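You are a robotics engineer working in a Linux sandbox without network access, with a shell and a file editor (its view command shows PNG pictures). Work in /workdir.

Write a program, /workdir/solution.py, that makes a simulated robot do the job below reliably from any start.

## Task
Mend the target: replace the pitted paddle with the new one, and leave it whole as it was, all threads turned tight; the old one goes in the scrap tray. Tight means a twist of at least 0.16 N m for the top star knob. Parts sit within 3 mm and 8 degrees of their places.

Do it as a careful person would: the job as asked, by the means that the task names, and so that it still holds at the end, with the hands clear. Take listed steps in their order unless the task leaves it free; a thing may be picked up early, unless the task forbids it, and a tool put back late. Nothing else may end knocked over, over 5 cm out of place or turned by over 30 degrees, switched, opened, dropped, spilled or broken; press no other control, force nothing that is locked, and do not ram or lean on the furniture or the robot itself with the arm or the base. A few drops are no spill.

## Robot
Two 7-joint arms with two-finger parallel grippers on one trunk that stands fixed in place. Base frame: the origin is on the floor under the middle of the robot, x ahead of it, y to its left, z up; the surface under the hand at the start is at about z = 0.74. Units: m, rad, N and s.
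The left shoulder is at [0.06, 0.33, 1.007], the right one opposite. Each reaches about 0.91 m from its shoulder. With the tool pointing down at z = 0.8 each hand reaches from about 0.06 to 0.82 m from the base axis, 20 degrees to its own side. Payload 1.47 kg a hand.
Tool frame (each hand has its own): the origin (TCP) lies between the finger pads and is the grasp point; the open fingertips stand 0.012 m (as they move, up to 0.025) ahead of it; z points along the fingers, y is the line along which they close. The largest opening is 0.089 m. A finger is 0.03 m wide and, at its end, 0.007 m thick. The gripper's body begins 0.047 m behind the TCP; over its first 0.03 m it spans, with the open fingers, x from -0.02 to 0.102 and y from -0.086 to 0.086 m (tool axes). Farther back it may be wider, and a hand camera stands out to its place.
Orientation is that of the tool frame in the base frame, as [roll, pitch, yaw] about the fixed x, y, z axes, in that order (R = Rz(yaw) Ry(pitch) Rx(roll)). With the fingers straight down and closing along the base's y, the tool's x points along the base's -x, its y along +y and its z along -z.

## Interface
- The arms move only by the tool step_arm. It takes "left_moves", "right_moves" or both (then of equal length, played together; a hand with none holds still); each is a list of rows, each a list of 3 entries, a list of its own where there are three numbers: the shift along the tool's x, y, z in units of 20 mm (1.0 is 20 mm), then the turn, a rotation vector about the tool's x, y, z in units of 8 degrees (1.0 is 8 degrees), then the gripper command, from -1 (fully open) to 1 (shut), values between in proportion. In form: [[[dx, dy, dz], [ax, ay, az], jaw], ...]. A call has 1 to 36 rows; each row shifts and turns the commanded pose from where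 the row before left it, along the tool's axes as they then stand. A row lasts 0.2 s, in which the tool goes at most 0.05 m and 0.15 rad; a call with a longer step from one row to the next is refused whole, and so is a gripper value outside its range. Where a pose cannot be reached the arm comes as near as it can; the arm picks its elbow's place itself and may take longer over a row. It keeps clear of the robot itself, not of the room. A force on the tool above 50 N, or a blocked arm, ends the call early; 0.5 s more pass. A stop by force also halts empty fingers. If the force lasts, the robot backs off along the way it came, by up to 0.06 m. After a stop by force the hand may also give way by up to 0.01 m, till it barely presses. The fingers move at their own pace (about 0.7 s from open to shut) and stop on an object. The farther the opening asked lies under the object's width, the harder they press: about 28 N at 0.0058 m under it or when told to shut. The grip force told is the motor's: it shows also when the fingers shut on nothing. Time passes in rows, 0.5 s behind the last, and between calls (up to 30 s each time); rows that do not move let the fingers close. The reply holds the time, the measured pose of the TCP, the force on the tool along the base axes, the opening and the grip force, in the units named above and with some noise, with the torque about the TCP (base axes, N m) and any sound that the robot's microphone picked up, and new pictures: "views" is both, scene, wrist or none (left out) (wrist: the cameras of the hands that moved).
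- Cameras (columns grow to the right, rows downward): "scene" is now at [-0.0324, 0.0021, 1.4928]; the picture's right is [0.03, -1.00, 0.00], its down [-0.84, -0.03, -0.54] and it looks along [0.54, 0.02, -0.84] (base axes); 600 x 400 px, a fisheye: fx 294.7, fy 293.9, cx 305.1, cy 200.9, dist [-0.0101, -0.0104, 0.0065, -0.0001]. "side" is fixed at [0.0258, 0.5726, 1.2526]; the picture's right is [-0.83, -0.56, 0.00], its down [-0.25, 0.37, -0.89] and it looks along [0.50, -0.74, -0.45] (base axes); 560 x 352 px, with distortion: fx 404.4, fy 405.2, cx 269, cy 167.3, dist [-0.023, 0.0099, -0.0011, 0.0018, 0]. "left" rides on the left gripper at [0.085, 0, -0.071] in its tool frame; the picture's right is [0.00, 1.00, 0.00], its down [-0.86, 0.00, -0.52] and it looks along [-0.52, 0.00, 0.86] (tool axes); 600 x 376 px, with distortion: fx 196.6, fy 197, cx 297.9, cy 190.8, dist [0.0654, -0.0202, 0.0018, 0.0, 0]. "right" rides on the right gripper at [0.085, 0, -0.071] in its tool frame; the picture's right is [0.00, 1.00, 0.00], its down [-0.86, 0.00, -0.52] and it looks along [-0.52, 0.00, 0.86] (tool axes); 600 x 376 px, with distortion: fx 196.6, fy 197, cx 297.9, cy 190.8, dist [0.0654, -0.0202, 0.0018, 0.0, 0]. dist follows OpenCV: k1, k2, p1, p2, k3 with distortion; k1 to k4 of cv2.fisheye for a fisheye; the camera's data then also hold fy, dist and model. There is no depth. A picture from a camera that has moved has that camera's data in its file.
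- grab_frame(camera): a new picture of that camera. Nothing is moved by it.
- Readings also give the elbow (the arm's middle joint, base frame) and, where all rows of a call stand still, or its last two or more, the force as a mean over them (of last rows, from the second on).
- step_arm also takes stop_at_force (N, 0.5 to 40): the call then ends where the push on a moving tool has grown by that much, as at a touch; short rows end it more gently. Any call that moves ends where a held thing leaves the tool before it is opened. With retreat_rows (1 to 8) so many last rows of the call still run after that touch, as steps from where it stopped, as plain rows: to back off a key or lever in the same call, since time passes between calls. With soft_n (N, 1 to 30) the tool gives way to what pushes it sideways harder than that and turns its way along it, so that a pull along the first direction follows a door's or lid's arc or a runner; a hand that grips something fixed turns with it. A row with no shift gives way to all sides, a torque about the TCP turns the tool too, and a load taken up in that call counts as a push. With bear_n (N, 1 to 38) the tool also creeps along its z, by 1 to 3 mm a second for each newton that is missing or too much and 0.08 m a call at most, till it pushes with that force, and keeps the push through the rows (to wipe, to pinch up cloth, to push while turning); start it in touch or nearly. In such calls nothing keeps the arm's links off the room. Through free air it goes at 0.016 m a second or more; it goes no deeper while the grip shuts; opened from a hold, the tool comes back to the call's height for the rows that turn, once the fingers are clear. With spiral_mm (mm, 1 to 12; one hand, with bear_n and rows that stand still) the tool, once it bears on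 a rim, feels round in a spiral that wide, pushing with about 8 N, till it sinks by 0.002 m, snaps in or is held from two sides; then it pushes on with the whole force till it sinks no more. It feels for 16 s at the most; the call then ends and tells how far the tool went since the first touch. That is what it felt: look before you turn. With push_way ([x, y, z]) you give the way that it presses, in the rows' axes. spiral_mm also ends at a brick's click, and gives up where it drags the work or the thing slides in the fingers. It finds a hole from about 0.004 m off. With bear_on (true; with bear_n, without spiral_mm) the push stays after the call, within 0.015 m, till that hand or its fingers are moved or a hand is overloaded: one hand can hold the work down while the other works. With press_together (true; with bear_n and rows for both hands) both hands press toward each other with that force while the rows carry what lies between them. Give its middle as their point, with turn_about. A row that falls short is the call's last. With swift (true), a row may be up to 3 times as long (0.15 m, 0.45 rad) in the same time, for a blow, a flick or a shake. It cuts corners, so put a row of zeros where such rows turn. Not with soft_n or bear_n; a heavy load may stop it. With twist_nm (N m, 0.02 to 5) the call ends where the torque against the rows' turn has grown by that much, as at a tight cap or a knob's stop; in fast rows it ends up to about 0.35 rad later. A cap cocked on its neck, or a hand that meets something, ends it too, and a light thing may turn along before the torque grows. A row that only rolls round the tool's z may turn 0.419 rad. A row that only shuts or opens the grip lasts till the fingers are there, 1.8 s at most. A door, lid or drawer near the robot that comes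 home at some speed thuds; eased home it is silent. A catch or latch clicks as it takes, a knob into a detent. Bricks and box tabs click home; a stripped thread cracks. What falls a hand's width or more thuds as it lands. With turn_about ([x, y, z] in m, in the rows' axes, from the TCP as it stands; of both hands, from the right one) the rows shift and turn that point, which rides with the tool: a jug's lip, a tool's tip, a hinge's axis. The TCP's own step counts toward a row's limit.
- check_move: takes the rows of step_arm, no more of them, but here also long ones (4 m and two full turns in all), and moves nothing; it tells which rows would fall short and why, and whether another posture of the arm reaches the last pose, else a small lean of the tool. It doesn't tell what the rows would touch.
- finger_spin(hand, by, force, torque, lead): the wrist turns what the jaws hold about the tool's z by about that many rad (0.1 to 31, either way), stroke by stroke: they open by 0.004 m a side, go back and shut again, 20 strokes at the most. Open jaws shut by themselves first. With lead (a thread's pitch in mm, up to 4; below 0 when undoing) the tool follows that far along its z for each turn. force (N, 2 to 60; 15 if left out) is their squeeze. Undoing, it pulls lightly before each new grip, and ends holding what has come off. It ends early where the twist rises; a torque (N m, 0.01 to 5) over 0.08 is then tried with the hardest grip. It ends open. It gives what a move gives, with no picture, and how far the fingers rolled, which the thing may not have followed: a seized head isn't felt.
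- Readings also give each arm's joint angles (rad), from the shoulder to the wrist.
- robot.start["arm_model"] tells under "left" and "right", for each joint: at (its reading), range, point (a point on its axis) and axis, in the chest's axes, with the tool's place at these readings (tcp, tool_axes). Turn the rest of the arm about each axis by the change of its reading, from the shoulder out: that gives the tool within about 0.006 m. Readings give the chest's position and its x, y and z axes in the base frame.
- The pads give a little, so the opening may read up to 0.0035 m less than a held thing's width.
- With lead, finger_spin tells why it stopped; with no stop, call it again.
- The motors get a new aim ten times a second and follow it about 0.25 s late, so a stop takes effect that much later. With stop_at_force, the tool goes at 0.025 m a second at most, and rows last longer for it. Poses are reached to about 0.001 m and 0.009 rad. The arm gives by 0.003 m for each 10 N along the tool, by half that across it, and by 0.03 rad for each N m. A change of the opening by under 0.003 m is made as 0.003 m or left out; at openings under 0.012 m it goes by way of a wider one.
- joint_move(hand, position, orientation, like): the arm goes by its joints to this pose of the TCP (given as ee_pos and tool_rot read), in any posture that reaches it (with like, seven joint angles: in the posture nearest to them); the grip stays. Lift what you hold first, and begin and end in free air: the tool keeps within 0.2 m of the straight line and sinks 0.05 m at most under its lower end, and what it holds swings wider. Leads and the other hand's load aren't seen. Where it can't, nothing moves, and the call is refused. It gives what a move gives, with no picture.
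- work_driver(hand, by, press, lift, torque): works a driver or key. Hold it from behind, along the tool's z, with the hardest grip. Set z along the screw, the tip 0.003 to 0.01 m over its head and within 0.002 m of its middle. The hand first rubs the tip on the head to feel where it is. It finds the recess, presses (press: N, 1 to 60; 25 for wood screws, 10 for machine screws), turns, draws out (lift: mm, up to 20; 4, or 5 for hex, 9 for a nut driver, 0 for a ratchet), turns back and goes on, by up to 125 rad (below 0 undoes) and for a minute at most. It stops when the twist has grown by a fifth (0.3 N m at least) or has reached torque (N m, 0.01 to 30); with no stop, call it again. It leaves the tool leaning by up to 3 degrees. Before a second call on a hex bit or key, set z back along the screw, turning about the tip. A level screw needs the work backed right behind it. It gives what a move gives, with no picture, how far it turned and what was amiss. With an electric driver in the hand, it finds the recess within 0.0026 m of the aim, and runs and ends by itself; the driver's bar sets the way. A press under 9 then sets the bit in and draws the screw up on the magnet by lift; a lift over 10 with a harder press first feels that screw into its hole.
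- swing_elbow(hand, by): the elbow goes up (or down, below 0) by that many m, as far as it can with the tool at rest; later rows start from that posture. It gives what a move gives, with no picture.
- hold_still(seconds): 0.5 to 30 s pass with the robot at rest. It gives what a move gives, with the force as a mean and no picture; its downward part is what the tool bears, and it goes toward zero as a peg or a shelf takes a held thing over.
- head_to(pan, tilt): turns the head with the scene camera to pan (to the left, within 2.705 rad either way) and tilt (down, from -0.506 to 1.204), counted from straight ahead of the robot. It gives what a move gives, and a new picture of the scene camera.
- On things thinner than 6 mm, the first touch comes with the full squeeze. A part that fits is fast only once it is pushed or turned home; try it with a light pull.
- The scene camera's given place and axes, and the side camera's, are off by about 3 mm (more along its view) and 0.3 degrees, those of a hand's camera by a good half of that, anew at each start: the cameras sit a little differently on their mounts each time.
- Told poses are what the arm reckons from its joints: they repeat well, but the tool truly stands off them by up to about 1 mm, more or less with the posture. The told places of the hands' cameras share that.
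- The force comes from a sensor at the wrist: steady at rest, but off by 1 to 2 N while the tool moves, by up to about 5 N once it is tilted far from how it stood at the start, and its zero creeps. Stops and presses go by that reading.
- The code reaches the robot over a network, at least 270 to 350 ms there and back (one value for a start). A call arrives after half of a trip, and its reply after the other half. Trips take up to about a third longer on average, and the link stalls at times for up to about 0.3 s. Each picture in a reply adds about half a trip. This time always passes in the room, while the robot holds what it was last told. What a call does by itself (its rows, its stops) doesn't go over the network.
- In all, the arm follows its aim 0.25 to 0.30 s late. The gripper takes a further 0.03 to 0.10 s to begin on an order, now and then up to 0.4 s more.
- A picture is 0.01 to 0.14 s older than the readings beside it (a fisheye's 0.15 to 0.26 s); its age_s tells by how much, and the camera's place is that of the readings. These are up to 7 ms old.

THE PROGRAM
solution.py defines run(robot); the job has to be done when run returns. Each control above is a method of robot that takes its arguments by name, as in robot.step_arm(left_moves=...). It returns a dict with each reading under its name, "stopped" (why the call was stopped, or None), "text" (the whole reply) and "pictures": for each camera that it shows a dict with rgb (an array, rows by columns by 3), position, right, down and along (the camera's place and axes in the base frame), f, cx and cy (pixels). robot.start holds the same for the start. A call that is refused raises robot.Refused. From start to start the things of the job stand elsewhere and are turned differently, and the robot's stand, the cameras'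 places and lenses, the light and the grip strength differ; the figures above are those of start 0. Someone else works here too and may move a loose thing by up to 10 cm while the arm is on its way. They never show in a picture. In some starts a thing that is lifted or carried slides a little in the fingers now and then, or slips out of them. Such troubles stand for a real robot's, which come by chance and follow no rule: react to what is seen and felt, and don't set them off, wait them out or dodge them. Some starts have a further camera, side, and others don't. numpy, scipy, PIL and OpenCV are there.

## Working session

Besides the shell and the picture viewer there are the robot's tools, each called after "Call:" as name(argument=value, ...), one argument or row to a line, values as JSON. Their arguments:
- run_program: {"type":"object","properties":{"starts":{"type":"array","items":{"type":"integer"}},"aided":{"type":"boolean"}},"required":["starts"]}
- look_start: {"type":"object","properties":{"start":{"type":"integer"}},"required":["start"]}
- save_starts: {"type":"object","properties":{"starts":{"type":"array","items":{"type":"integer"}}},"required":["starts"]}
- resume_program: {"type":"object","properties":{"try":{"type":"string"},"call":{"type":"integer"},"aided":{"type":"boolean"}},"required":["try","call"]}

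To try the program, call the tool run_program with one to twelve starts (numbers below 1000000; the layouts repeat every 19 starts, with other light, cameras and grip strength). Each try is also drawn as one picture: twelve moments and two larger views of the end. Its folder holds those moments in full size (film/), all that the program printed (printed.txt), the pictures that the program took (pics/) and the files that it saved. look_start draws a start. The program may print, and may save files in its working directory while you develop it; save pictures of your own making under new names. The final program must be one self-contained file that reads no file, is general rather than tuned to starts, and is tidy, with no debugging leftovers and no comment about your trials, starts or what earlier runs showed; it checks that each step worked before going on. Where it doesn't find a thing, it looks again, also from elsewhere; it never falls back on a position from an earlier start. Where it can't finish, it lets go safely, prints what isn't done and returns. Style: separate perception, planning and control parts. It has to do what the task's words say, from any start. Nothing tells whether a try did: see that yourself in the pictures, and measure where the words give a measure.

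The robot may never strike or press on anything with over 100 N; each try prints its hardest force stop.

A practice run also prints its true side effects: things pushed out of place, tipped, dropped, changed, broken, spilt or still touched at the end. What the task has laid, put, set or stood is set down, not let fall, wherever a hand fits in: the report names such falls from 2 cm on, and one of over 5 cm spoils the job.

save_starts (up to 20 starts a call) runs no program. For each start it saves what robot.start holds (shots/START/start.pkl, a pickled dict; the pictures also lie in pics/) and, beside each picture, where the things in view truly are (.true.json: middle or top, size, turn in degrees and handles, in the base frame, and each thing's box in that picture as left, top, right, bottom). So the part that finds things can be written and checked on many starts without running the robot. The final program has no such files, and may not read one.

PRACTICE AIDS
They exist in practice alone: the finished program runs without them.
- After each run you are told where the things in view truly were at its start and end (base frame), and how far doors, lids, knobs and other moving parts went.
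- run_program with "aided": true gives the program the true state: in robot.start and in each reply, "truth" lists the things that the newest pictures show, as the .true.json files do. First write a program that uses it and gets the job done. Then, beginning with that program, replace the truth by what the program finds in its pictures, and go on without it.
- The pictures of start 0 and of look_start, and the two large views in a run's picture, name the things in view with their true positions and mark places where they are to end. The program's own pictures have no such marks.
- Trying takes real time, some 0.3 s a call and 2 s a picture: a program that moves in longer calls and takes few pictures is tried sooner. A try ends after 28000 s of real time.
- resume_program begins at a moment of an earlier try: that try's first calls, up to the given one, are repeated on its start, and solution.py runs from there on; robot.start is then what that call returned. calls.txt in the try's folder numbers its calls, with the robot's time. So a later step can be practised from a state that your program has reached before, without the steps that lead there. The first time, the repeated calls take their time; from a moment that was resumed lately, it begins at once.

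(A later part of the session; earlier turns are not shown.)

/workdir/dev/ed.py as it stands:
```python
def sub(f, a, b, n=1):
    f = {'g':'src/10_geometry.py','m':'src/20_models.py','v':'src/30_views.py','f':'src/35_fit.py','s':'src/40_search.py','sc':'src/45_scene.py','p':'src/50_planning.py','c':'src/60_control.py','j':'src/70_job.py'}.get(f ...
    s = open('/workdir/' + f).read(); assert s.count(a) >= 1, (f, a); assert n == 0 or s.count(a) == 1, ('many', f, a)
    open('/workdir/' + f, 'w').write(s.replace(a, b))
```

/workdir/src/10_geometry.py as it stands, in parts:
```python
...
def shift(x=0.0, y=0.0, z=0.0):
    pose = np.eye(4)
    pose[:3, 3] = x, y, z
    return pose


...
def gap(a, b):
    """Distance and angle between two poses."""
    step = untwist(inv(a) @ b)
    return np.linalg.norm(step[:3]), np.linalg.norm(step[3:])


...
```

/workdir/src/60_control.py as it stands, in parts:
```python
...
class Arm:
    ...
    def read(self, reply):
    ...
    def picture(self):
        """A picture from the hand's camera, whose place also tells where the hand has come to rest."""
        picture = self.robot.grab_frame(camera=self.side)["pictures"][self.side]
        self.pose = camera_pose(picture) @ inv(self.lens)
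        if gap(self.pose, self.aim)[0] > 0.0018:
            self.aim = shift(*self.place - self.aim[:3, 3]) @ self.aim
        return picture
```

```bash
cd /workdir && sed -n 331,620p src/70_job.py
```

```text
                return self.set_down(pose)
        scene.map_table(self.survey())
        raise Setback(f"there is no free place for the {name}")

    def take_off(self, name):
        if name in self.scene.stack or self.held == name:
            self.pick(name)
            self.park()

    def in_tray(self, name):
        corners = carry(inv(self.scene.pose("tray")) @ self.scene.pose(name), KINDS[name].shape.corners)
        return np.all(np.abs(corners[:, :2]) < TRAY_HALF) and corners[:, 2].min() < TRAY_FLOOR + 0.008

    def scrap(self, name):
        scene = self.scene
        if self.held == name or not self.in_tray(name):
            self.pick(name)
            self.go_above(spot_in_tray(scene, name, self.grip) @ inv(self.grip))
            view = self.watch()
            self.check_grip(view)
            self.confirm("tray", [view])
            self.set_down(spot_in_tray(scene, name, self.grip))
            self.confirm("tray", [self.view()])
        if not self.in_tray(name):
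            raise Setback(f"the {name} does not lie in the tray")

    def pass_to_left(self):
        """Gives a paddle that was picked up flat to the left hand, which takes its disc and rolls it upright."""
        right, left, name = self.right, self.left, self.held
        flat = max((MEETING @ turn(X, roll) for roll in (-90, 90)), key=lambda pose: tilt(pose @ inv(self.grip)))
        right.travel(flat @ inv(self.grip))
        self.check_grip(self.view())
        right.move(flat @ inv(self.grip))
        left.opening = 0.03
        left.move(DISC_FLAT @ shift(z=-0.07))
        if left.feel(DISC_FLAT, 4):
            raise Setback(f"the left hand met something on its way to the {name}")
        left.grip(0.0)
        if not left.pinches:
            raise Setback(f"the left hand missed the {name}")
        self.let_go()
        self.passed = name
        right.move(right.aim @ shift(z=-0.065))
        left.move(DISC_UPRIGHT)
        self.scene.put(name, MEETING)

    def take_from_left(self):
        right, left, scene, name = self.right, self.left, self.scene, self.passed
        self.grasp = min(grasps_for(name, MEETING, True), key=lambda grasp: grasp.cost)
        for _ in range(3):
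            right.travel(scene.pose(name) @ self.grasp.local @ shift(z=-0.06), self.grasp.opening)
            view = self.view()
            view.hands.append(left.body)
            if not scene.confirm(name, [view]):
                continue
            if self.reach_for(scene.pose(name) @ self.grasp.local):
                self.held, self.grip, self.passed = name, inv(self.grasp.local), None
                return self.send_left_home()
            right.grip(self.grasp.opening)
        raise Setback(f"the {name} cannot be taken from the left hand")

    def empty_left(self):
        """The left hand lowers what it holds onto a free place, and lets go."""
        left, name = self.left, self.passed
        self.right.move(shift(z=SURVEY_HEIGHT - self.right.aim[2, 3]) @ self.right.aim)
        self.right.travel(RIGHT_REST)
        spot = choose_spot(self.scene, name, inv(self.grasp.local), 0.03, 0)
        if left.pinches and spot is not None:
            above = pointing_down((*carry(spot, (DISC_AT / 2, 0, 0))[:2], MEETING[2, 3]), heading(spot) % 180 - 90)
            left.move(above)
            left.feel(shift(z=TABLE + DISC_AT - above[2, 3]) @ above, 3)
            left.grip(0.03)
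            left.move(above, 0.015)
            self.scene.put(name, spot)
        self.passed = None
        self.mislaid.add(name)

    def send_left_home(self):
        left = self.left
        if left.opening < OPEN and gap(left.aim, LEFT_REST)[0] > 0.01:
            left.grip(0.03)
            left.move(left.aim @ shift(z=-0.08))
            left.reposture(LEFT_REST, LEFT_POSTURE)

    # ---- Work at the post ----

    def bring_over_post(self, name):
        """Fetches a part and holds it over the post, upright; returns the pose in which it will sit."""
        scene = self.scene
        self.pick(name)
        if self.grasp.makeshift or needs_righting(name, self.grip):
            self.park()
            self.mislaid.add(name)
            raise Setback(f"the {name} lay awkwardly and has to be picked up anew")
        if is_paddle(name) and abs(self.grip[2, 2]) < 0.5:
            self.pass_to_left()
            self.take_from_left()
        for looked in (False, True):
            seat = scene.seat(name)
            if not is_paddle(name):
                seat = spun(seat, bearing(seat[:3, 3]) - 15 - tool_yaw(seat @ inv(self.grip)))
            if not looked:
                self.go_above(seat @ inv(self.grip))
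                view = self.watch()
                self.check_grip(view)
                self.confirm("stand", [view])
        return seat

    def slide_on(self, seat, slack):
        """Lowers the held part onto the post as far as its seat, or as far as the post lets the palm come."""
        right, top = self.right, self.scene.post(POST_TOP)[2]
        seated = seat @ inv(self.grip)
        entry = top + KINDS[self.held].half - seat[2, 3]
        short = top - PALM + 0.003 + 0.021 * np.sin(np.radians(tilt(seated))) - seated[2, 3]
        right.move(shift(z=entry + 0.014) @ seated, 0.015)
        right.feel(right.trimmed(shift(z=entry + 0.004) @ seated), 3)
        forces = [4, 7, 10]
        while True:
            before = right.place[2]
            right.feel(shift(z=seated[2, 3] + max(short, -0.005) - right.aim[2, 3]) @ right.aim, 3)
            if right.place[2] < seated[2, 3] + max(short, 0) + slack:
                return
            on_rim = right.place[2] > seated[2, 3] + entry - 0.005
            if on_rim or right.place[2] > before - 0.002:
                if not forces:
                    raise Setback(f"the {self.held} does not go down the post")
                right.seek_hole(forces.pop(0), 4 if on_rim else 1.5)

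    def put_on(self, name):
        if self.held == name or name not in self.scene.stack:
            seat = self.bring_over_post(name)
            self.slide_on(seat, 0.003)
            self.watch()
            self.leave(name, seat)
        if name not in self.scene.stack:
            raise Setback(f"the {name} is not on the post")
        if is_paddle(name):
            self.true_up(name)

    def askew(self, name):
        return abs(wrap(heading(self.scene.pose(name)) - heading(self.scene.seat(name))))

    def true_up(self, name):
        """Swings a paddle on the post back into line, by closing the fingers on its disc where it belongs."""
        right, scene = self.right, self.scene
        if self.askew(name) < IN_LINE:
            return
        swing = np.clip(wrap(heading(scene.seat(name)) - heading(scene.pose(name))), -20, 20)
        line = level(*scene.seat(name)[:3, 3], heading(scene.pose(name)) + swing)
        tool = pinch_pose(scene, name, line)
        drawn_back = tool @ shift(z=-0.05)
        self.go_above(drawn_back, 0.07)
        if not (right.feel(drawn_back, 3) or right.feel(tool, 3)):
            for opening in (0.013, 0.005, 0.02):
                right.grip(opening)
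            scene.put(name, line)
        right.move(right.aim @ shift(z=-0.05), 0.02)
        self.inspect_paddles()
        if self.askew(name) > 1.5 * IN_LINE:
            raise Setback(f"the {name} is not in line yet")

    def regrip_knob(self, yaw):
        """Lets go of the knob, turns the hand to a yaw, and grips again on the post's axis, clear of the paddles."""
        right, axis = self.right, self.ease_axis()
        lowest = self.scene.seat("knob")[2, 3] + tip_reach(self.grasp.girth) - 0.004
        start = pointing_down((*axis[:2], max(right.aim[2, 3], lowest)), right.yaw)
        poses = [right.aim] + right.line(right.aim, start) + right.arc(start, yaw - right.yaw, right.ROLL)
        poses += poses[-1:] * 2
        right.run(poses, [self.grasp.girth + 0.012] * (len(poses) - 1) + [0.0])
        if not self.grasp.fits(right.width):
            raise Setback("the knob is not between the fingers")
        self.ease_axis()

    def ease_axis(self):
        """The axis about which to turn the knob; it gives way to the sideways push that the hand feels."""
        self.leeway = np.clip(self.leeway + GIVE * self.right.force * (1, 1, 0), -0.003, 0.003)
        return self.scene.post(0) + self.leeway

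    def comes_off(self):
        """Tries the gripped knob with a light pull."""
        right, before, height = self.right, self.right.aim, self.right.place[2]
        for _ in range(1 + (right.force[2] > 1.5)):
            right.feel(shift(z=0.007) @ before, 3, 0.0015)
            if right.place[2] > height + 0.003:
                return True
        right.move(before)
        return False

    def unscrew(self):
        """Turns the knob stroke by stroke, till a light pull lifts it.

        A loose knob can catch on the very start of its thread, so it is first turned in a little."""
        right = self.right
        last, turned = bearing(right.place) - 15, 0.0
        if not self.knob_tight:
            self.regrip_knob(last - STROKE + 20)
            right.follow(right.arc(right.aim, -20, GENTLE), twist_nm=0.1)
        self.knob_tight = False
        while turned < 2 * THREAD_TURNS * 360:
            stroke = max(last - right.yaw, 0)
            seized = right.follow(right.arc(right.aim, stroke, BRISK, THREAD_PITCH),
                                  twist_nm=0.2 if turned > 90 else 0.5)
            turned += stroke
            if self.comes_off():
                return
            if seized:
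                break
            self.regrip_knob(last - STROKE)
        raise Setback("the knob does not come off")

    def start_knob(self):
        """Gets the knob into the fingers and onto its thread; returns how many degrees in it is at the most."""
        scene, name = self.scene, "knob"
        start = scene.post(POST_TOP - THREAD_LEAD_IN + KNOB_HALF)[2]
        if self.held == name or name not in scene.stack:
            seat = self.bring_over_post(name)
            self.slide_on(shift(z=start - seat[2, 3]) @ seat, 0.002)
            return 0.0
        self.close_on(name)
        self.regrip_knob(bearing(self.right.place) - 15)
        return max(start + 0.001 - scene.pose(name)[2, 3], 0) / THREAD_PITCH * 360

    def screw_on(self):
        right, scene, name = self.right, self.scene, "knob"
        turned, hitches, full = self.start_knob(), 0, THREAD_TURNS * 360
        while turned < 1.5 * full and hitches < 3 and not self.knob_tight:
            yaw, step = right.yaw, BRISK if 0 < turned < full - 180 - STROKE else GENTLE
            stopped = right.follow(right.arc(right.aim, -STROKE, step)[:36], bear_n=3, twist_nm=0.1)
            turned, hitches = turned + yaw - right.yaw, hitches + stopped
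            self.regrip_knob(bearing(right.place) - 15)
            self.knob_tight = stopped and turned > 0.75 * full and self.tighten()
        if not self.knob_tight:
            self.unscrew()
            raise Setback("the knob does not run down its thread")
        self.let_go()
        scene.put(name, scene.seat(name))
        self.go_above(right.aim)

    def tighten(self):
        """Turns the gripped knob on in small steps, till the twist is well over what counts as tight."""
        right = self.right
        right.follow([right.aim] * 8, [self.grasp.girth + 0.012] * 8)
        unloaded, twists = right.torque, [0.0]
        right.grip(0.0)
        for step in range(20):
            right.follow(right.arc(right.aim, -2.0, 2.0) * 4)
            twists.append(right.torque - unloaded)
            if np.mean(twists[-2:]) > TIGHT:
                return True
            if step > 5 and twists[-1] < 0.05:
                break
        return False

    def inspect_tray(self):
        if not self.held:
            middle = self.scene.things["tray"].place
            view = self.view_from((*middle[:2], TRAVEL), bearing(middle) - 25)
            self.confirm("tray", [view])
            self.confirm("pitted paddle", [view])
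        self.scrap("pitted paddle")

    def inspect_paddles(self):
        views = self.circle_stand()
        if not self.scene.calibrate(views):
            self.mislaid.add("stand")
            raise Setback("the stand is not where it was")
        for name in self.scene.paddles():
            self.confirm(name, views)

    def inspect_target(self):
        """Checks that every part is at its seat, and trues up the paddles; each takes those above it along."""
        scene = self.scene
        self.inspect_paddles()
        for name in AS_MENDED:
            if name not in scene.stack or abs(scene.pose(name)[2, 3] - scene.seat(name)[2, 3]) > 0.003:
                raise Setback(f"the {name} is not in its place")
        for name in scene.paddles():
            self.true_up(name)


def run(robot):
    undone = Job(robot).do()
    if undone:
        print("Not done: " + "; ".join(undone))
```

```bash
cd /workdir && grep -n -A8 "def picture" fallback_v4.py fallback_v3.py; grep -n "lens" fallback_v4.py fallback_v3.py; cat dev/case.py; cat dev/pv.py; cat dev/shim.py
```

```text
fallback_v4.py:1365:    def picture(self):
fallback_v4.py-1366-        """A picture from the hand's camera, whose place also tells where the hand has come to rest."""
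fallback_v4.py-1367-        picture = self.robot.grab_frame(camera=self.side)["pictures"][self.side]
fallback_v4.py-1368-        self.pose = camera_pose(picture) @ inv(self.lens)
fallback_v4.py-1369-        return picture
fallback_v4.py-1370-
fallback_v4.py-1371-
fallback_v4.py-1372-# ============================================================================
fallback_v4.py-1373-# The job
--
fallback_v3.py:1365:    def picture(self):
fallback_v3.py-1366-        """A picture from the hand's camera, whose place also tells where the hand has come to rest."""
fallback_v3.py-1367-        picture = self.robot.grab_frame(camera=self.side)["pictures"][self.side]
fallback_v3.py-1368-        self.pose = camera_pose(picture) @ inv(self.lens)
fallback_v3.py-1369-        return picture
fallback_v3.py-1370-
fallback_v3.py-1371-
fallback_v3.py-1372-# ============================================================================
fallback_v3.py-1373-# The job
fallback_v4.py:402:        """How much the lens scales a ray that runs r off its axis for each unit along it."""
fallback_v4.py:1239:        self.lens = inv(self.pose) @ camera_pose(robot.start["pictures"][side])
fallback_v4.py:1368:        self.pose = camera_pose(picture) @ inv(self.lens)
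fallback_v3.py:402:        """How much the lens scales a ray that runs r off its axis for each unit along it."""
fallback_v3.py:1239:        self.lens = inv(self.pose) @ camera_pose(robot.start["pictures"][side])
fallback_v3.py:1368:        self.pose = camera_pose(picture) @ inv(self.lens)
exec(open('/workdir/dev/pv.py').read())
def scene_at(d, call):
    d='/workdir/runs/'+d; R=load_rec(d); C=load_cases(d)
    def first_view(args):
        for a in args:
            if isinstance(a,list) and a and a[0][0]=='view': return a[-1][1]
            if isinstance(a,tuple) and a[0]=='view': return a[1]
    G=[i for i,r in enumerate(R) if r[0]=='grab_frame']
    def build(state):
        things,stack,mount=state; sc=Scene(); sc.things={n:Body(KINDS[n].shape,p) for n,p in things.items()}; sc.stack=list(stack); sc.mount=mount; return sc
    s0=build(next(c for c in C if first_view(c[1])>G[6] and 'tray' in c[2][0])[2])
    s0.map_table([rec_view(R,i,s0.mount) for i in G[:4]])
    sc=build(next(c for c in C if first_view(c[1])>=call)[2])
    sc.plan,sc.bare,sc.backdrop,sc.tabletop=s0.plan,s0.bare,s0.backdrop,s0.tabletop
    return sc,R
import pickle, glob, json, sys, os, time
from PIL import Image
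for f in sorted(glob.glob('/workdir/src/*.py')):
    exec(compile(open(f).read(), f, 'exec'), globals())
np.set_printoptions(precision=3, suppress=True, linewidth=200)
def tool_of(st, h):
    T = np.eye(4); T[:3, :3] = Rotation.from_euler('xyz', st[h + '_tool_rot']).as_matrix(); T[:3, 3] = st[h + '_ee_pos']; return T
def mkview(pic, st, c, mount=np.eye(4)):
    v = View(pic, mount, Body(hand_shape(st[c + '_grip_width']), tool_of(st, c)))
    v.cam = c; return v
def old_log(d):
    out = []
    for e in pickle.load(open(d + '/log.pkl', 'rb')):
        v = mkview(e['pictures'][e['cam']], e['state'], e['cam']); v.tag = e['tag']; v.truth = e.get('truth', []); out.append(v)
    return out
def start_views(n):
    s = pickle.load(open(f'/workdir/shots/{n}/start.pkl', 'rb'))
    return {c: mkview(p, s, c) for c, p in s['pictures'].items()}
def draw(view, bodies, crop=None, sc=4, pad=12, others=(), size=None):
    E = [Edges(view, b, [o for o in bodies if o is not b] + list(others), 2) for b in bodies]
    px = np.vstack([e.pixels for e in E])
    if crop is None:
        c = view.project(np.vstack([carry(b.pose, b.shape.corners) for b in bodies])); c = c[c[:, 0] > -999]
        crop = np.r_[np.clip(c.min(0) - pad, 0, [590, 366]), np.maximum(c.max(0) + pad, 10)].astype(int) if len(c) else (0, 0, 600, 376)
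    x0, y0, x1, y1 = crop
    if size: sc = size / max(min(x1, 600) - x0, min(y1, 400) - y0)
    im = cv2.resize(np.clip(view.rgb[y0:y1, x0:x1], 0, 255).astype(np.uint8), None, fx=sc, fy=sc, interpolation=cv2.INTER_CUBIC)
    for q in px:
        c = ((q - (x0, y0) + 0.5) * sc - 0.5)
        cv2.circle(im, (int(round(c[0])), int(round(c[1]))), 1 if sc > 2.5 else 0, (0, 255, 0), -1)
    return im
def label(im, text):
    im = np.ascontiguousarray(im); cv2.putText(im, text, (2, 12), cv2.FONT_HERSHEY_SIMPLEX, 0.42, (255, 255, 0), 1); return im
def sheet(ims, cols, name='/workdir/pics/m.png'):
    w = max(i.shape[1] for i in ims); h = max(i.shape[0] for i in ims)
    W = np.zeros((h * ((len(ims) + cols - 1) // cols), w * min(cols, len(ims)), 3), np.uint8)
    for k, i in enumerate(ims): W[(k // cols) * h:(k // cols) * h + i.shape[0], (k % cols) * w:(k % cols) * w + i.shape[1]] = i
    Image.fromarray(W).save(name); print(W.shape)
def truth_bodies(T):
    out = {}
    for t in T:
        if 'centre' not in t or 'yaw' not in t: continue
        n, c, yaw = t['name'], np.array(t['centre']), t['yaw']
        if n == 'target stand': out['stand'] = Body(STAND, level(c[0], c[1], TABLE, yaw))
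        elif n == 'wooden peg block': out['block'] = Body(BLOCK, level(c[0], c[1], TABLE, yaw))
        elif n == 'scrap tray': out['tray'] = Body(TRAY, level(c[0], c[1], TABLE, yaw))
        elif n == 'top star knob': out['knob'] = Body(KNOB, level(*c, yaw))
        elif n == 'brass sleeve': out['lower' if abs(c[2] - 0.813) < 0.003 else 'sleeve'] = Body(SLEEVE, level(*c, yaw))
        elif n.endswith('paddle'):
            k = n.split()[0]; flat = t['tilt'] > 45
            if c[2] > 0.78: pitch = t['tilt']
            else: pitch = (-7 if t['tilt'] > 5.5 else 4) if not flat else (5.7 if c[2] < 0.75 else -7)
            out[k] = Body({'white': WHITE_PADDLE, 'yellow': YELLOW_PADDLE}.get(k, ORANGE_PADDLE), level(*c, yaw) @ turn(Y, pitch) @ shift(-0.0405) @ turn(X, 90 if flat else 0))
    return out
def err(a, b, period=360):
    return np.r_[(a[:3, 3] - b[:3, 3]) * 1000, (heading(a) - heading(b) + period / 2) % period - period / 2].round(1)
def load_rec(d):
    out = []; f = open(d + '/rec.pkl', 'rb')
    while True:
        try: out.append(pickle.load(f))
        except EOFError: return out
def rec_view(R, i, mount=np.eye(4)):
    name, kw, rep = R[i]; c = kw['camera']
    j = i
    while not (isinstance(R[j][2], dict) and 'right_ee_pos' in R[j][2]): j -= 1
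    v = mkview(rep['pictures'][c], R[j][2], c, mount); v.truth = rep.get('truth', []); return v
def ortho(view, c, half, z, res=0.0003):
    xs = np.arange(c[0] + half, c[0] - half, -res); ys = np.arange(c[1] + half, c[1] - half, -res)
    G = np.dstack([*np.meshgrid(xs, ys, indexing='ij'), np.full((len(xs), len(ys)), z)])
    im = np.clip(sample(view.rgb, view.project(G)), 0, 255).astype(np.uint8)
    return np.ascontiguousarray(im), lambda p: (int((c[1] + half - p[1]) / res), int((c[0] + half - p[0]) / res))
import re
def mount_of(d):
    m = re.search(r'calibrate True \[([^\]]*)\]', open(d + '/trace.txt').read())
    return twist(np.array(m.group(1).split(), float) / [1e3, 1e3, 1e3, 1, 1, 1]) if m else None
def load_cases(d):
    out = []; f = open(d + '/cases.pkl', 'rb')
    while True:
        try: out.append(pickle.load(f))
        except EOFError: return out
def open_case(R, case, cache={}):
    meth, args, (things, stack, mount), r = case
    sc = Scene(); sc.things = {n: Body(KINDS[n].shape, p) for n, p in things.items()}; sc.stack = list(stack); sc.mount = mount
    def dec(x):
        if isinstance(x, tuple) and x[0] == 'view':
            v = rec_view(R, x[1]); v.pose = x[2]; v.n = x[1]; return v
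        return [dec(y) for y in x] if isinstance(x, list) else x
    return sc, [dec(a) for a in args], r
def raw(view, crop, size):
    x0, y0, x1, y1 = crop; sc = size / max(x1 - x0, y1 - y0)
    return cv2.resize(np.clip(view.rgb[y0:y1, x0:x1], 0, 255).astype(np.uint8), None, fx=sc, fy=sc, interpolation=cv2.INTER_CUBIC)
def crop_of(v, b, pad=12):
    c = v.project(carry(b.pose, b.shape.corners)); c = c[c[:, 0] > -999]
    return np.r_[np.clip(c.min(0) - pad, 0, [590, 366]), np.clip(c.max(0) + pad, 10, [600, 376])].astype(int)


# ---------------- dev shim (never in the final file) ----------------
import pickle as _pk, traceback as _tb, time as _tm, sys as _sys, builtins as _bi
np.set_printoptions(precision=4, suppress=True, linewidth=220)
_LOG = open('trace.txt', 'w', buffering=1); _STATE = {'t': 0.0, 'truth': {}}
def _say(*a): _bi.print('%6.1f' % _STATE['t'], *a, file=_LOG)
def print(*a):
    _say('PRINT', *a); _STATE['n'] = _STATE.get('n', 0) + 1; _STATE['n'] < 3 and _bi.print('%.0f' % _STATE['t'], *a)
_RESUME = None
class _Rec:
    def __init__(s, r):
        s._r = r; s.start = r.start; s.Refused = r.Refused; s._f = open('rec.pkl', 'wb'); _pk.dump(('start', {}, r.start), s._f); s._n = 0
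        s._old = []
        if _RESUME:
            f = open('/workdir/runs/%s/rec.pkl' % _RESUME[0], 'rb'); s._old = [_pk.load(f) for _ in range(_RESUME[1] + 1)]
            s.start = s._old[0][2]; s._f = open('rec.pkl', 'wb'); _pk.dump(s._old[0], s._f)
    def __getattr__(s, name):
        def call(**kw):
            s._n += 1
            try:
                if s._n < len(s._old):
                    assert s._old[s._n][0] == name, (s._n, name); rep = s._old[s._n][2]
                    if isinstance(rep, str): raise s.Refused(rep)
                else: rep = getattr(s._r, name)(**kw)
            except s.Refused as e:
                _pk.dump((name, kw, str(e)), s._f); _say('REFUSED', name, e); raise
            _pk.dump((name, kw, rep), s._f); s._f.flush()
            _STATE['t'] = rep.get('time_s', _STATE['t'])
            if name == 'grab_frame':
                _STATE['truth'] = [t for t in rep.get('truth', []) if 'centre' in t and 'yaw' in t]
            else:
                h = 'left' if 'left_moves' in kw or kw.get('hand') == 'left' else 'right'
                who = [f.name for f in _tb.extract_stack()[:-1] if f.name not in ('call', 'follow', 'run', 'attempt', 'do', '<lambda>', '<module>', 'run_path', '_run_code', '_run_module_code', '_run_module_as_main', 'wrapped', '_main')][-3:]
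                opts = {k: v for k, v in kw.items() if not k.endswith('moves') and k not in ('push_way', 'position', 'orientation', 'like', 'hand')}
                extra = ' / '.join(l for l in rep['text'].split('\n') if not l.startswith(('left_', 'right_', 'chest', 'head', 'truth', 'time', 'left j', 'right j')))
                _say('#%d' % s._n, '.'.join(who), h[0], len(kw.get(h + '_moves', [])), opts or '', np.array(rep[h + '_ee_pos']), 'F', rep[h + '_contact_force'], 'Tz', rep[h + '_ft_torque'][2], 'w', rep[h + '_grip_width'], extra[:130].replace('stopped in row', 'STOP').replace('the force on the tool changed by as much as was asked; the commanded pose now lies on', 'force'))
            return rep
        return call
_NAMES = {'stand': 'target stand', 'block': 'wooden peg block', 'tray': 'scrap tray', 'knob': 'top star knob', 'upper sleeve': 'brass sleeve', 'lower sleeve': 'brass sleeve'}
def _err(name, pose):
    c = carry(pose, (0.0405, 0, 0) if is_paddle(name) else (0, 0, {'stand': 0.086, 'block': 0.025, 'tray': 0.015}.get(name, 0)))
    T = [t for t in _STATE['truth'] if t['name'] == _NAMES.get(name, name)]
    if not T: return 'at %s yaw %.1f tilt %.1f' % (pose[:3, 3], heading(pose), tilt(pose))
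    t = min(T, key=lambda t: np.linalg.norm(c - t['centre']))
    return 'at %s err %s yaw %.1f/%.0f tilt %.1f/%.0f' % (pose[:3, 3].round(3), ((c - t['centre']) * 1000).round(1), heading(pose), t['yaw'], tilt(pose), t['tilt'])
def _hook(cls, meth, after):
    f = getattr(cls, meth)
    def wrapped(*a, **k):
        r = f(*a, **k); after(r, *a); return r
    setattr(cls, meth, wrapped)
_hook(Scene, 'refine', lambda r, s, name, pose, views, *x: _say('   refine', name, len(views), '%.2f' % r[1], _err(name, r[0])))
_hook(Scene, 'calibrate', lambda r, s, v: _say('   calibrate', r, untwist(s.mount) * [1e3, 1e3, 1e3, 1, 1, 1], *['\n          %s %s' % (n, _err(n, s.pose(n))) for n in ['stand'] + s.stack]))
_hook(Scene, 'grip_on', lambda R, s, name, view, tool, grip: (r := R[0]) is None or _say('   grip_on', name, 'belief %.2f' % R[1],  'change %s share %.2f %s' % (np.r_[(r - grip)[:3, 3] * 1000, untwist(r @ inv(grip))[3:]].round(1), agreement([view], Body(KINDS[name].shape, tool @ r), s.besides(name))[0], _err(name, tool @ r))))
_hook(Job, 'planned_grasp', lambda r, s, name, cl=None: _say('   grasp', name, 'clutter %.4f' % clearance(r, s.grasp.opening, cl, False) if cl else '', 'back %.3f' % clearance(r, s.grasp.opening, [s.scene.backdrop], False), 'cost %.1f open %.3f%s' % (s.grasp.cost, s.grasp.opening, ' MAKESHIFT lean %.0f' % (180 - tilt(r)) if s.grasp.makeshift else ''), s.grasp.local[:3, 3], 'yaw %.0f' % wrist_yaw(r), 'room %.4f' % clearance(r, s.grasp.opening, s.scene.besides(name))))
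_hook(Arm, 'follow', lambda r, s, *a: _say('      off', (untwist(inv(s.aim) @ s.pose)[3:]).round(1), ((s.place - s.aim[:3, 3]) * 1000).round(1)))
_hook(Job, 'attempt', lambda r, s, title, step: _say('=====', title, r))
_CASES = open('cases.pkl', 'wb')
def _case(cls, meth):
    f = getattr(cls, meth)
    def wrapped(s, *a):
        state = ({n: b.pose for n, b in s.things.items()}, list(s.stack), s.mount)
        enc = lambda x: ('view', x.n, x.pose) if isinstance(x, View) else [enc(y) for y in x] if isinstance(x, list) else x
        r = f(s, *a); _pk.dump((meth, [enc(x) for x in a], state, r), _CASES); _CASES.flush(); return r
    setattr(cls, meth, wrapped)
_case(Scene, 'refine'); _case(Scene, 'grip_on')
_hook(Job, 'view', lambda r, s: setattr(r, 'n', s.robot._n))
_main = run
def run(robot):
    t0 = _tm.process_time()
    try: _main(_Rec(robot))
    except Exception: _say('CRASH', _tb.format_exc()); _bi.print('CRASH')
    _say('END cpu %.0f' % (_tm.process_time() - t0))
```

```bash
cd /workdir && ls runs | tail -30; grep -E "PRINT|=====|CRASH" runs/042_start36/trace.txt | cut -c1-200; cat dev/tr.sh
```

```text
034_start216
034_start217
034_start218
034_start223
034_start227
034_start228
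035_start210
035_start214
035_start216
035_start223
036_start214
037_start214
038_start214
039_start214
040_start12
040_start14
040_start2
040_start4
040_start5
040_start7
041_start12
041_start2
041_start4
041_start5
042_start22
042_start24
042_start29
042_start31
042_start32
042_start36
  36.6 ===== find the target and the new paddle True
 178.2 ===== drop knob True
 233.5 ===== take off the yellow paddle True
 255.0 ===== drop sleeve True
 351.6 ===== put the pitted paddle in the scrap tray True
 398.7 ===== put on the new paddle True
 465.7 PRINT Trying to put back the sleeve: the upper sleeve lay awkwardly and has to be picked up anew
 528.2 PRINT Trying to put back the sleeve: the upper sleeve is not where it was
 607.0 PRINT Trying to put back the sleeve: the upper sleeve is not where it was
 688.7 PRINT Trying to put back the sleeve: the upper sleeve is not where it was
 767.9 PRINT Trying to put back the sleeve: the upper sleeve is not where it was
 856.3 PRINT Trying to put back the sleeve: the fingers did not get hold of the upper sleeve
 917.8 PRINT Trying to put back the sleeve: the fingers did not get hold of the upper sleeve
 972.9 PRINT Trying to put back the sleeve: the fingers did not get hold of the upper sleeve
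1053.3 PRINT Trying to put back the sleeve: the upper sleeve lay awkwardly and has to be picked up anew
1100.6 PRINT Trying to put back the sleeve: the upper sleeve lay awkwardly and has to be picked up anew
1143.0 ===== put back the sleeve True
1194.2 ===== put back the yellow paddle True
1248.8 PRINT Trying to screw the knob on tight: the knob lay awkwardly and has to be picked up anew
1316.4 PRINT Trying to screw the knob on tight: the knob lay awkwardly and has to be picked up anew
1482.1 ===== screw the knob on tight True
1494.3 PRINT Trying to check the scrap tray: the tray is not where it was
1558.0 PRINT Trying to check the scrap tray: the pitted paddle is not where it was
1567.4 ===== check the scrap tray True
1641.1 ===== check the target True
1648.2 ===== let go and draw back True
#!/bin/sh
# tr.sh run t0 t1 [width]
awk -v a=$2 -v b=$3 '$1+0>=a && $1+0<=b' /workdir/runs/$1/trace.txt | grep -v " off " | sed 's/bring_over_post/bop/; s/stop_at_force/saf/; s/  */ /g; s/(right hand): force the row.s lin.*/f/' | cut -c1-${4:-190}
```

```bash
cd /workdir && python3 - <<'E'
exec(open('/workdir/dev/ed.py').read())
sub('c','''        if gap(self.pose, self.aim)[0] > 0.0018:
            self.aim = shift(*self.place - self.aim[:3, 3]) @ self.aim
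''','')
E
grep -n "refine tray" runs/042_start36/trace.txt | cut -c1-170; cat dev/extra_drop.py; sed -n 1,80p runs/042_start36/printed.txt | cut -c1-200; ls runs/042_start36
```

```text
32:  36.6    refine tray 4 0.91 at [0.384 0.138 0.74 ] err [-1.5 -2.4  0.2] yaw 90.0/-90 tilt 0.0/0
33:  36.6    refine tray 4 0.50 at [0.399 0.152 0.74 ] err [14.3 12.3  0.1] yaw 0.4/-90 tilt 0.0/0
34:  36.6    refine tray 4 0.50 at [0.399 0.152 0.74 ] err [14.3 12.3  0.1] yaw -179.6/-90 tilt 0.0/0
35:  36.6    refine tray 4 0.16 at [0.391 0.143 0.74 ] err [6.  3.4 0. ] yaw 114.2/-90 tilt 0.0/0
36:  36.6    refine tray 4 0.30 at [0.386 0.152 0.74 ] err [ 0.8 12.1  0.3] yaw 179.9/-90 tilt 0.0/0
388: 335.5    refine tray 1 0.97 at [0.385 0.14  0.74 ] err [-0.4 -0.9  0.5] yaw 89.7/-90 tilt 0.0/0
404: 351.6    refine tray 1 0.98 at [0.385 0.14  0.741] err [-0.3 -0.9  0.8] yaw 89.7/-90 tilt 0.0/0
1854:1494.3    refine tray 1 0.04 at [0.387 0.14  0.741] err [-36.1  54.7  -5.2] yaw 90.0/-90 tilt 0.0/4
1855:1494.3    refine tray 1 0.06 at [0.389 0.139 0.741] err [-34.   54.3  -5.2] yaw 91.6/-90 tilt 0.0/4
1861:1498.5    refine tray 2 0.64 at [0.422 0.084 0.74 ] err [-1.2 -1.4 -5.6] yaw 90.4/-90 tilt 0.0/4
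1862:1498.5    refine tray 2 0.08 at [0.456 0.079 0.74 ] err [33.2 -6.4 -6. ] yaw 166.3/-90 tilt 0.0/4
1863:1498.5    refine tray 2 0.07 at [0.447 0.077 0.74 ] err [23.8 -8.5 -6. ] yaw 139.9/-90 tilt 0.0/4
1864:1498.5    refine tray 2 0.36 at [0.441 0.07  0.74 ] err [ 18.5 -14.5  -6. ] yaw 1.2/-90 tilt 0.0/4
1865:1498.5    refine tray 2 0.05 at [0.301 0.076 0.74 ] err [-122.1   -9.    -6. ] yaw 15.8/-90 tilt 0.0/4
1866:1498.5    refine tray 2 0.05 at [0.302 0.094 0.74 ] err [-120.9    9.1   -6. ] yaw -0.3/-90 tilt 0.0/4
1879:1529.5    refine tray 2 0.64 at [0.421 0.083 0.74 ] err [-1.7 -1.6 -5.7] yaw 90.1/-90 tilt 0.0/4
1880:1529.5    refine tray 2 0.07 at [0.455 0.079 0.74 ] err [32.1 -6.2 -6. ] yaw 165.9/-90 tilt 0.0/4
1881:1529.5    refine tray 2 0.34 at [0.44  0.097 0.74 ] err [17.4 11.6 -6. ] yaw 2.1/-90 tilt 0.0/4
1882:1529.5    refine tray 2 0.07 at [0.448 0.078 0.74 ] err [24.5 -6.8 -6. ] yaw 142.2/-90 tilt 0.0/4
1883:1529.5    refine tray 2 0.04 at [0.292 0.088 0.74 ] err [-131.     3.5   -6. ] yaw 6.9/-90 tilt 0.0/4
1884:1529.5    refine tray 2 0.00 at [0.295 0.169 0.74 ] err [-128.2   83.8   -6. ] yaw 158.8/-90 tilt 0.0/4
1889:1535.7    refine tray 2 0.57 at [0.422 0.083 0.74 ] err [-1.3 -1.8 -5.6] yaw 90.1/-90 tilt 0.0/4
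1890:1535.7    refine tray 2 0.09 at [0.454 0.079 0.74 ] err [31.5 -5.9 -6. ] yaw 166.3/-90 tilt 0.0/4
1891:1535.7    refine tray 2 0.35 at [0.44  0.097 0.74 ] err [17.4 11.7 -5.9] yaw 1.7/-90 tilt 0.0/4
1892:1535.7    refine tray 2 0.08 at [0.437 0.072 0.74 ] err [ 14.3 -12.9  -6. ] yaw 151.0/-90 tilt 0.0/4
1893:1535.7    refine tray 2 0.06 at [0.289 0.09  0.74 ] err [-133.6    5.2   -6. ] yaw 5.5/-90 tilt 0.0/4
1894:1535.7    refine tray 2 0.00 at [0.292 0.176 0.74 ] err [-130.8   91.    -6. ] yaw 157.2/-90 tilt 0.0/4
1899:1542.0    refine tray 2 0.63 at [0.422 0.084 0.74 ] err [-1.3 -1.  -5.7] yaw 90.1/-90 tilt 0.0/4
1900:1542.0    refine tray 2 0.06 at [0.453 0.086 0.74 ] err [30.2  0.6 -6. ] yaw 169.2/-90 tilt 0.0/4
1901:1542.0    refine tray 2 0.40 at [0.441 0.07  0.74 ] err [ 18.  -14.8  -6. ] yaw 1.0/-90 tilt 0.0/4
1902:1542.0    refine tray 2 0.08 at [0.444 0.077 0.74 ] err [21.1 -7.9 -6. ] yaw 141.9/-90 tilt 0.0/4
1903:1542.0    refine tray 2 0.06 at [0.291 0.089 0.74 ] err [-132.4    4.2   -6. ] yaw 5.9/-90 tilt 0.0/4
1904:1542.0    refine tray 2 0.00 at [0.293 0.165 0.74 ] err [-130.5   79.8   -6. ] yaw 156.8/-90 tilt 0.0/4
1909:1551.1    refine tray 2 0.67 at [0.422 0.086 0.74 ] err [-1.   0.5 -5.9] yaw 90.2/-90 tilt 0.0/4
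1910:1551.1    refine tray 2 0.27 at [0.445 0.073 0.74 ] err [ 22.4 -12.4  -6. ] yaw 177.6/-90 tilt 0.0/4
1911:1551.1    refine tray 2 0.52 at [0.44  0.071 0.74 ] err [ 17.2 -14.4  -6. ] yaw 0.3/-90 tilt 0.0/4
1912:1551.1    refine tray 2 0.08 at [0.444 0.061 0.74 ] err [ 21.2 -24.1  -6. ] yaw 139.1/-90 tilt 0.0/4
1913:1551.1    refine tray 2 0.05 at [0.293 0.069 0.74 ] err [-129.6  -16.5   -6. ] yaw 1.5/-90 tilt 0.0/4
1914:1551.1    refine tray 2 0.01 at [0.297 0.027 0.74 ] err [-125.6  -58.2   -6. ] yaw 160.6/-90 tilt 0.0/4
1915:1551.1    refine tray 2 0.16 at [0.426 0.09  0.74 ] err [ 2.9  4.7 -5.9] yaw 179.9/-90 tilt 0.0/4
1918:1558.0    refine tray 1 0.76 at [0.422 0.083 0.74 ] err [-1.4 -1.7 -5.6] yaw 90.1/-90 tilt 0.0/4
1956:1567.4    refine tray 1 0.73 at [0.422 0.083 0.741] err [-1.4 -2.5 -5.4] yaw 90.0/-90 tilt 0.0/4
def _drop(job, name, height, lean=0):
    job.pick(name)
    pose = choose_spot(job.scene, name, job.grip, job.grasp.opening, job.right.yaw)
    tool = shift(z=height) @ pose @ turn(Y, lean) @ inv(job.grip)
    job.go_above(tool); job.right.move(tool); job.let_go(); job.right.follow([job.right.aim] * 5); job.go_above(job.right.aim); job.view()
    _say('DROP', name, height, [(t['centre'], t['yaw'], t['tilt']) for t in _STATE['truth'] if t['name'] == _NAMES[name] and t['centre'][2] < 0.79], pose[:3, 3])
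    job.mislaid.add(name)
_steps = Job.steps
def _st(self):
    s = _steps(self); k = int(abs(self.robot.start['right_ee_pos'][0]) * 1e4) % 3
    return s[:1] + [('drop knob', lambda: _drop(self, 'knob', (0.03, 0.06, 0.1)[k], 8)), s[2], ('drop sleeve', lambda: _drop(self, 'upper sleeve', (0.06, 0.1, 0.03)[k], 15))] + s[4:]
Job.steps = _st
466 Trying to put back the sleeve: the upper sleeve lay awkwardly and has to be picked up anew
528 Trying to put back the sleeve: the upper sleeve is not where it was
calls.txt
cases.pkl
film
film.png
pics
printed.txt
rec.pkl
solution.py
trace.txt
```

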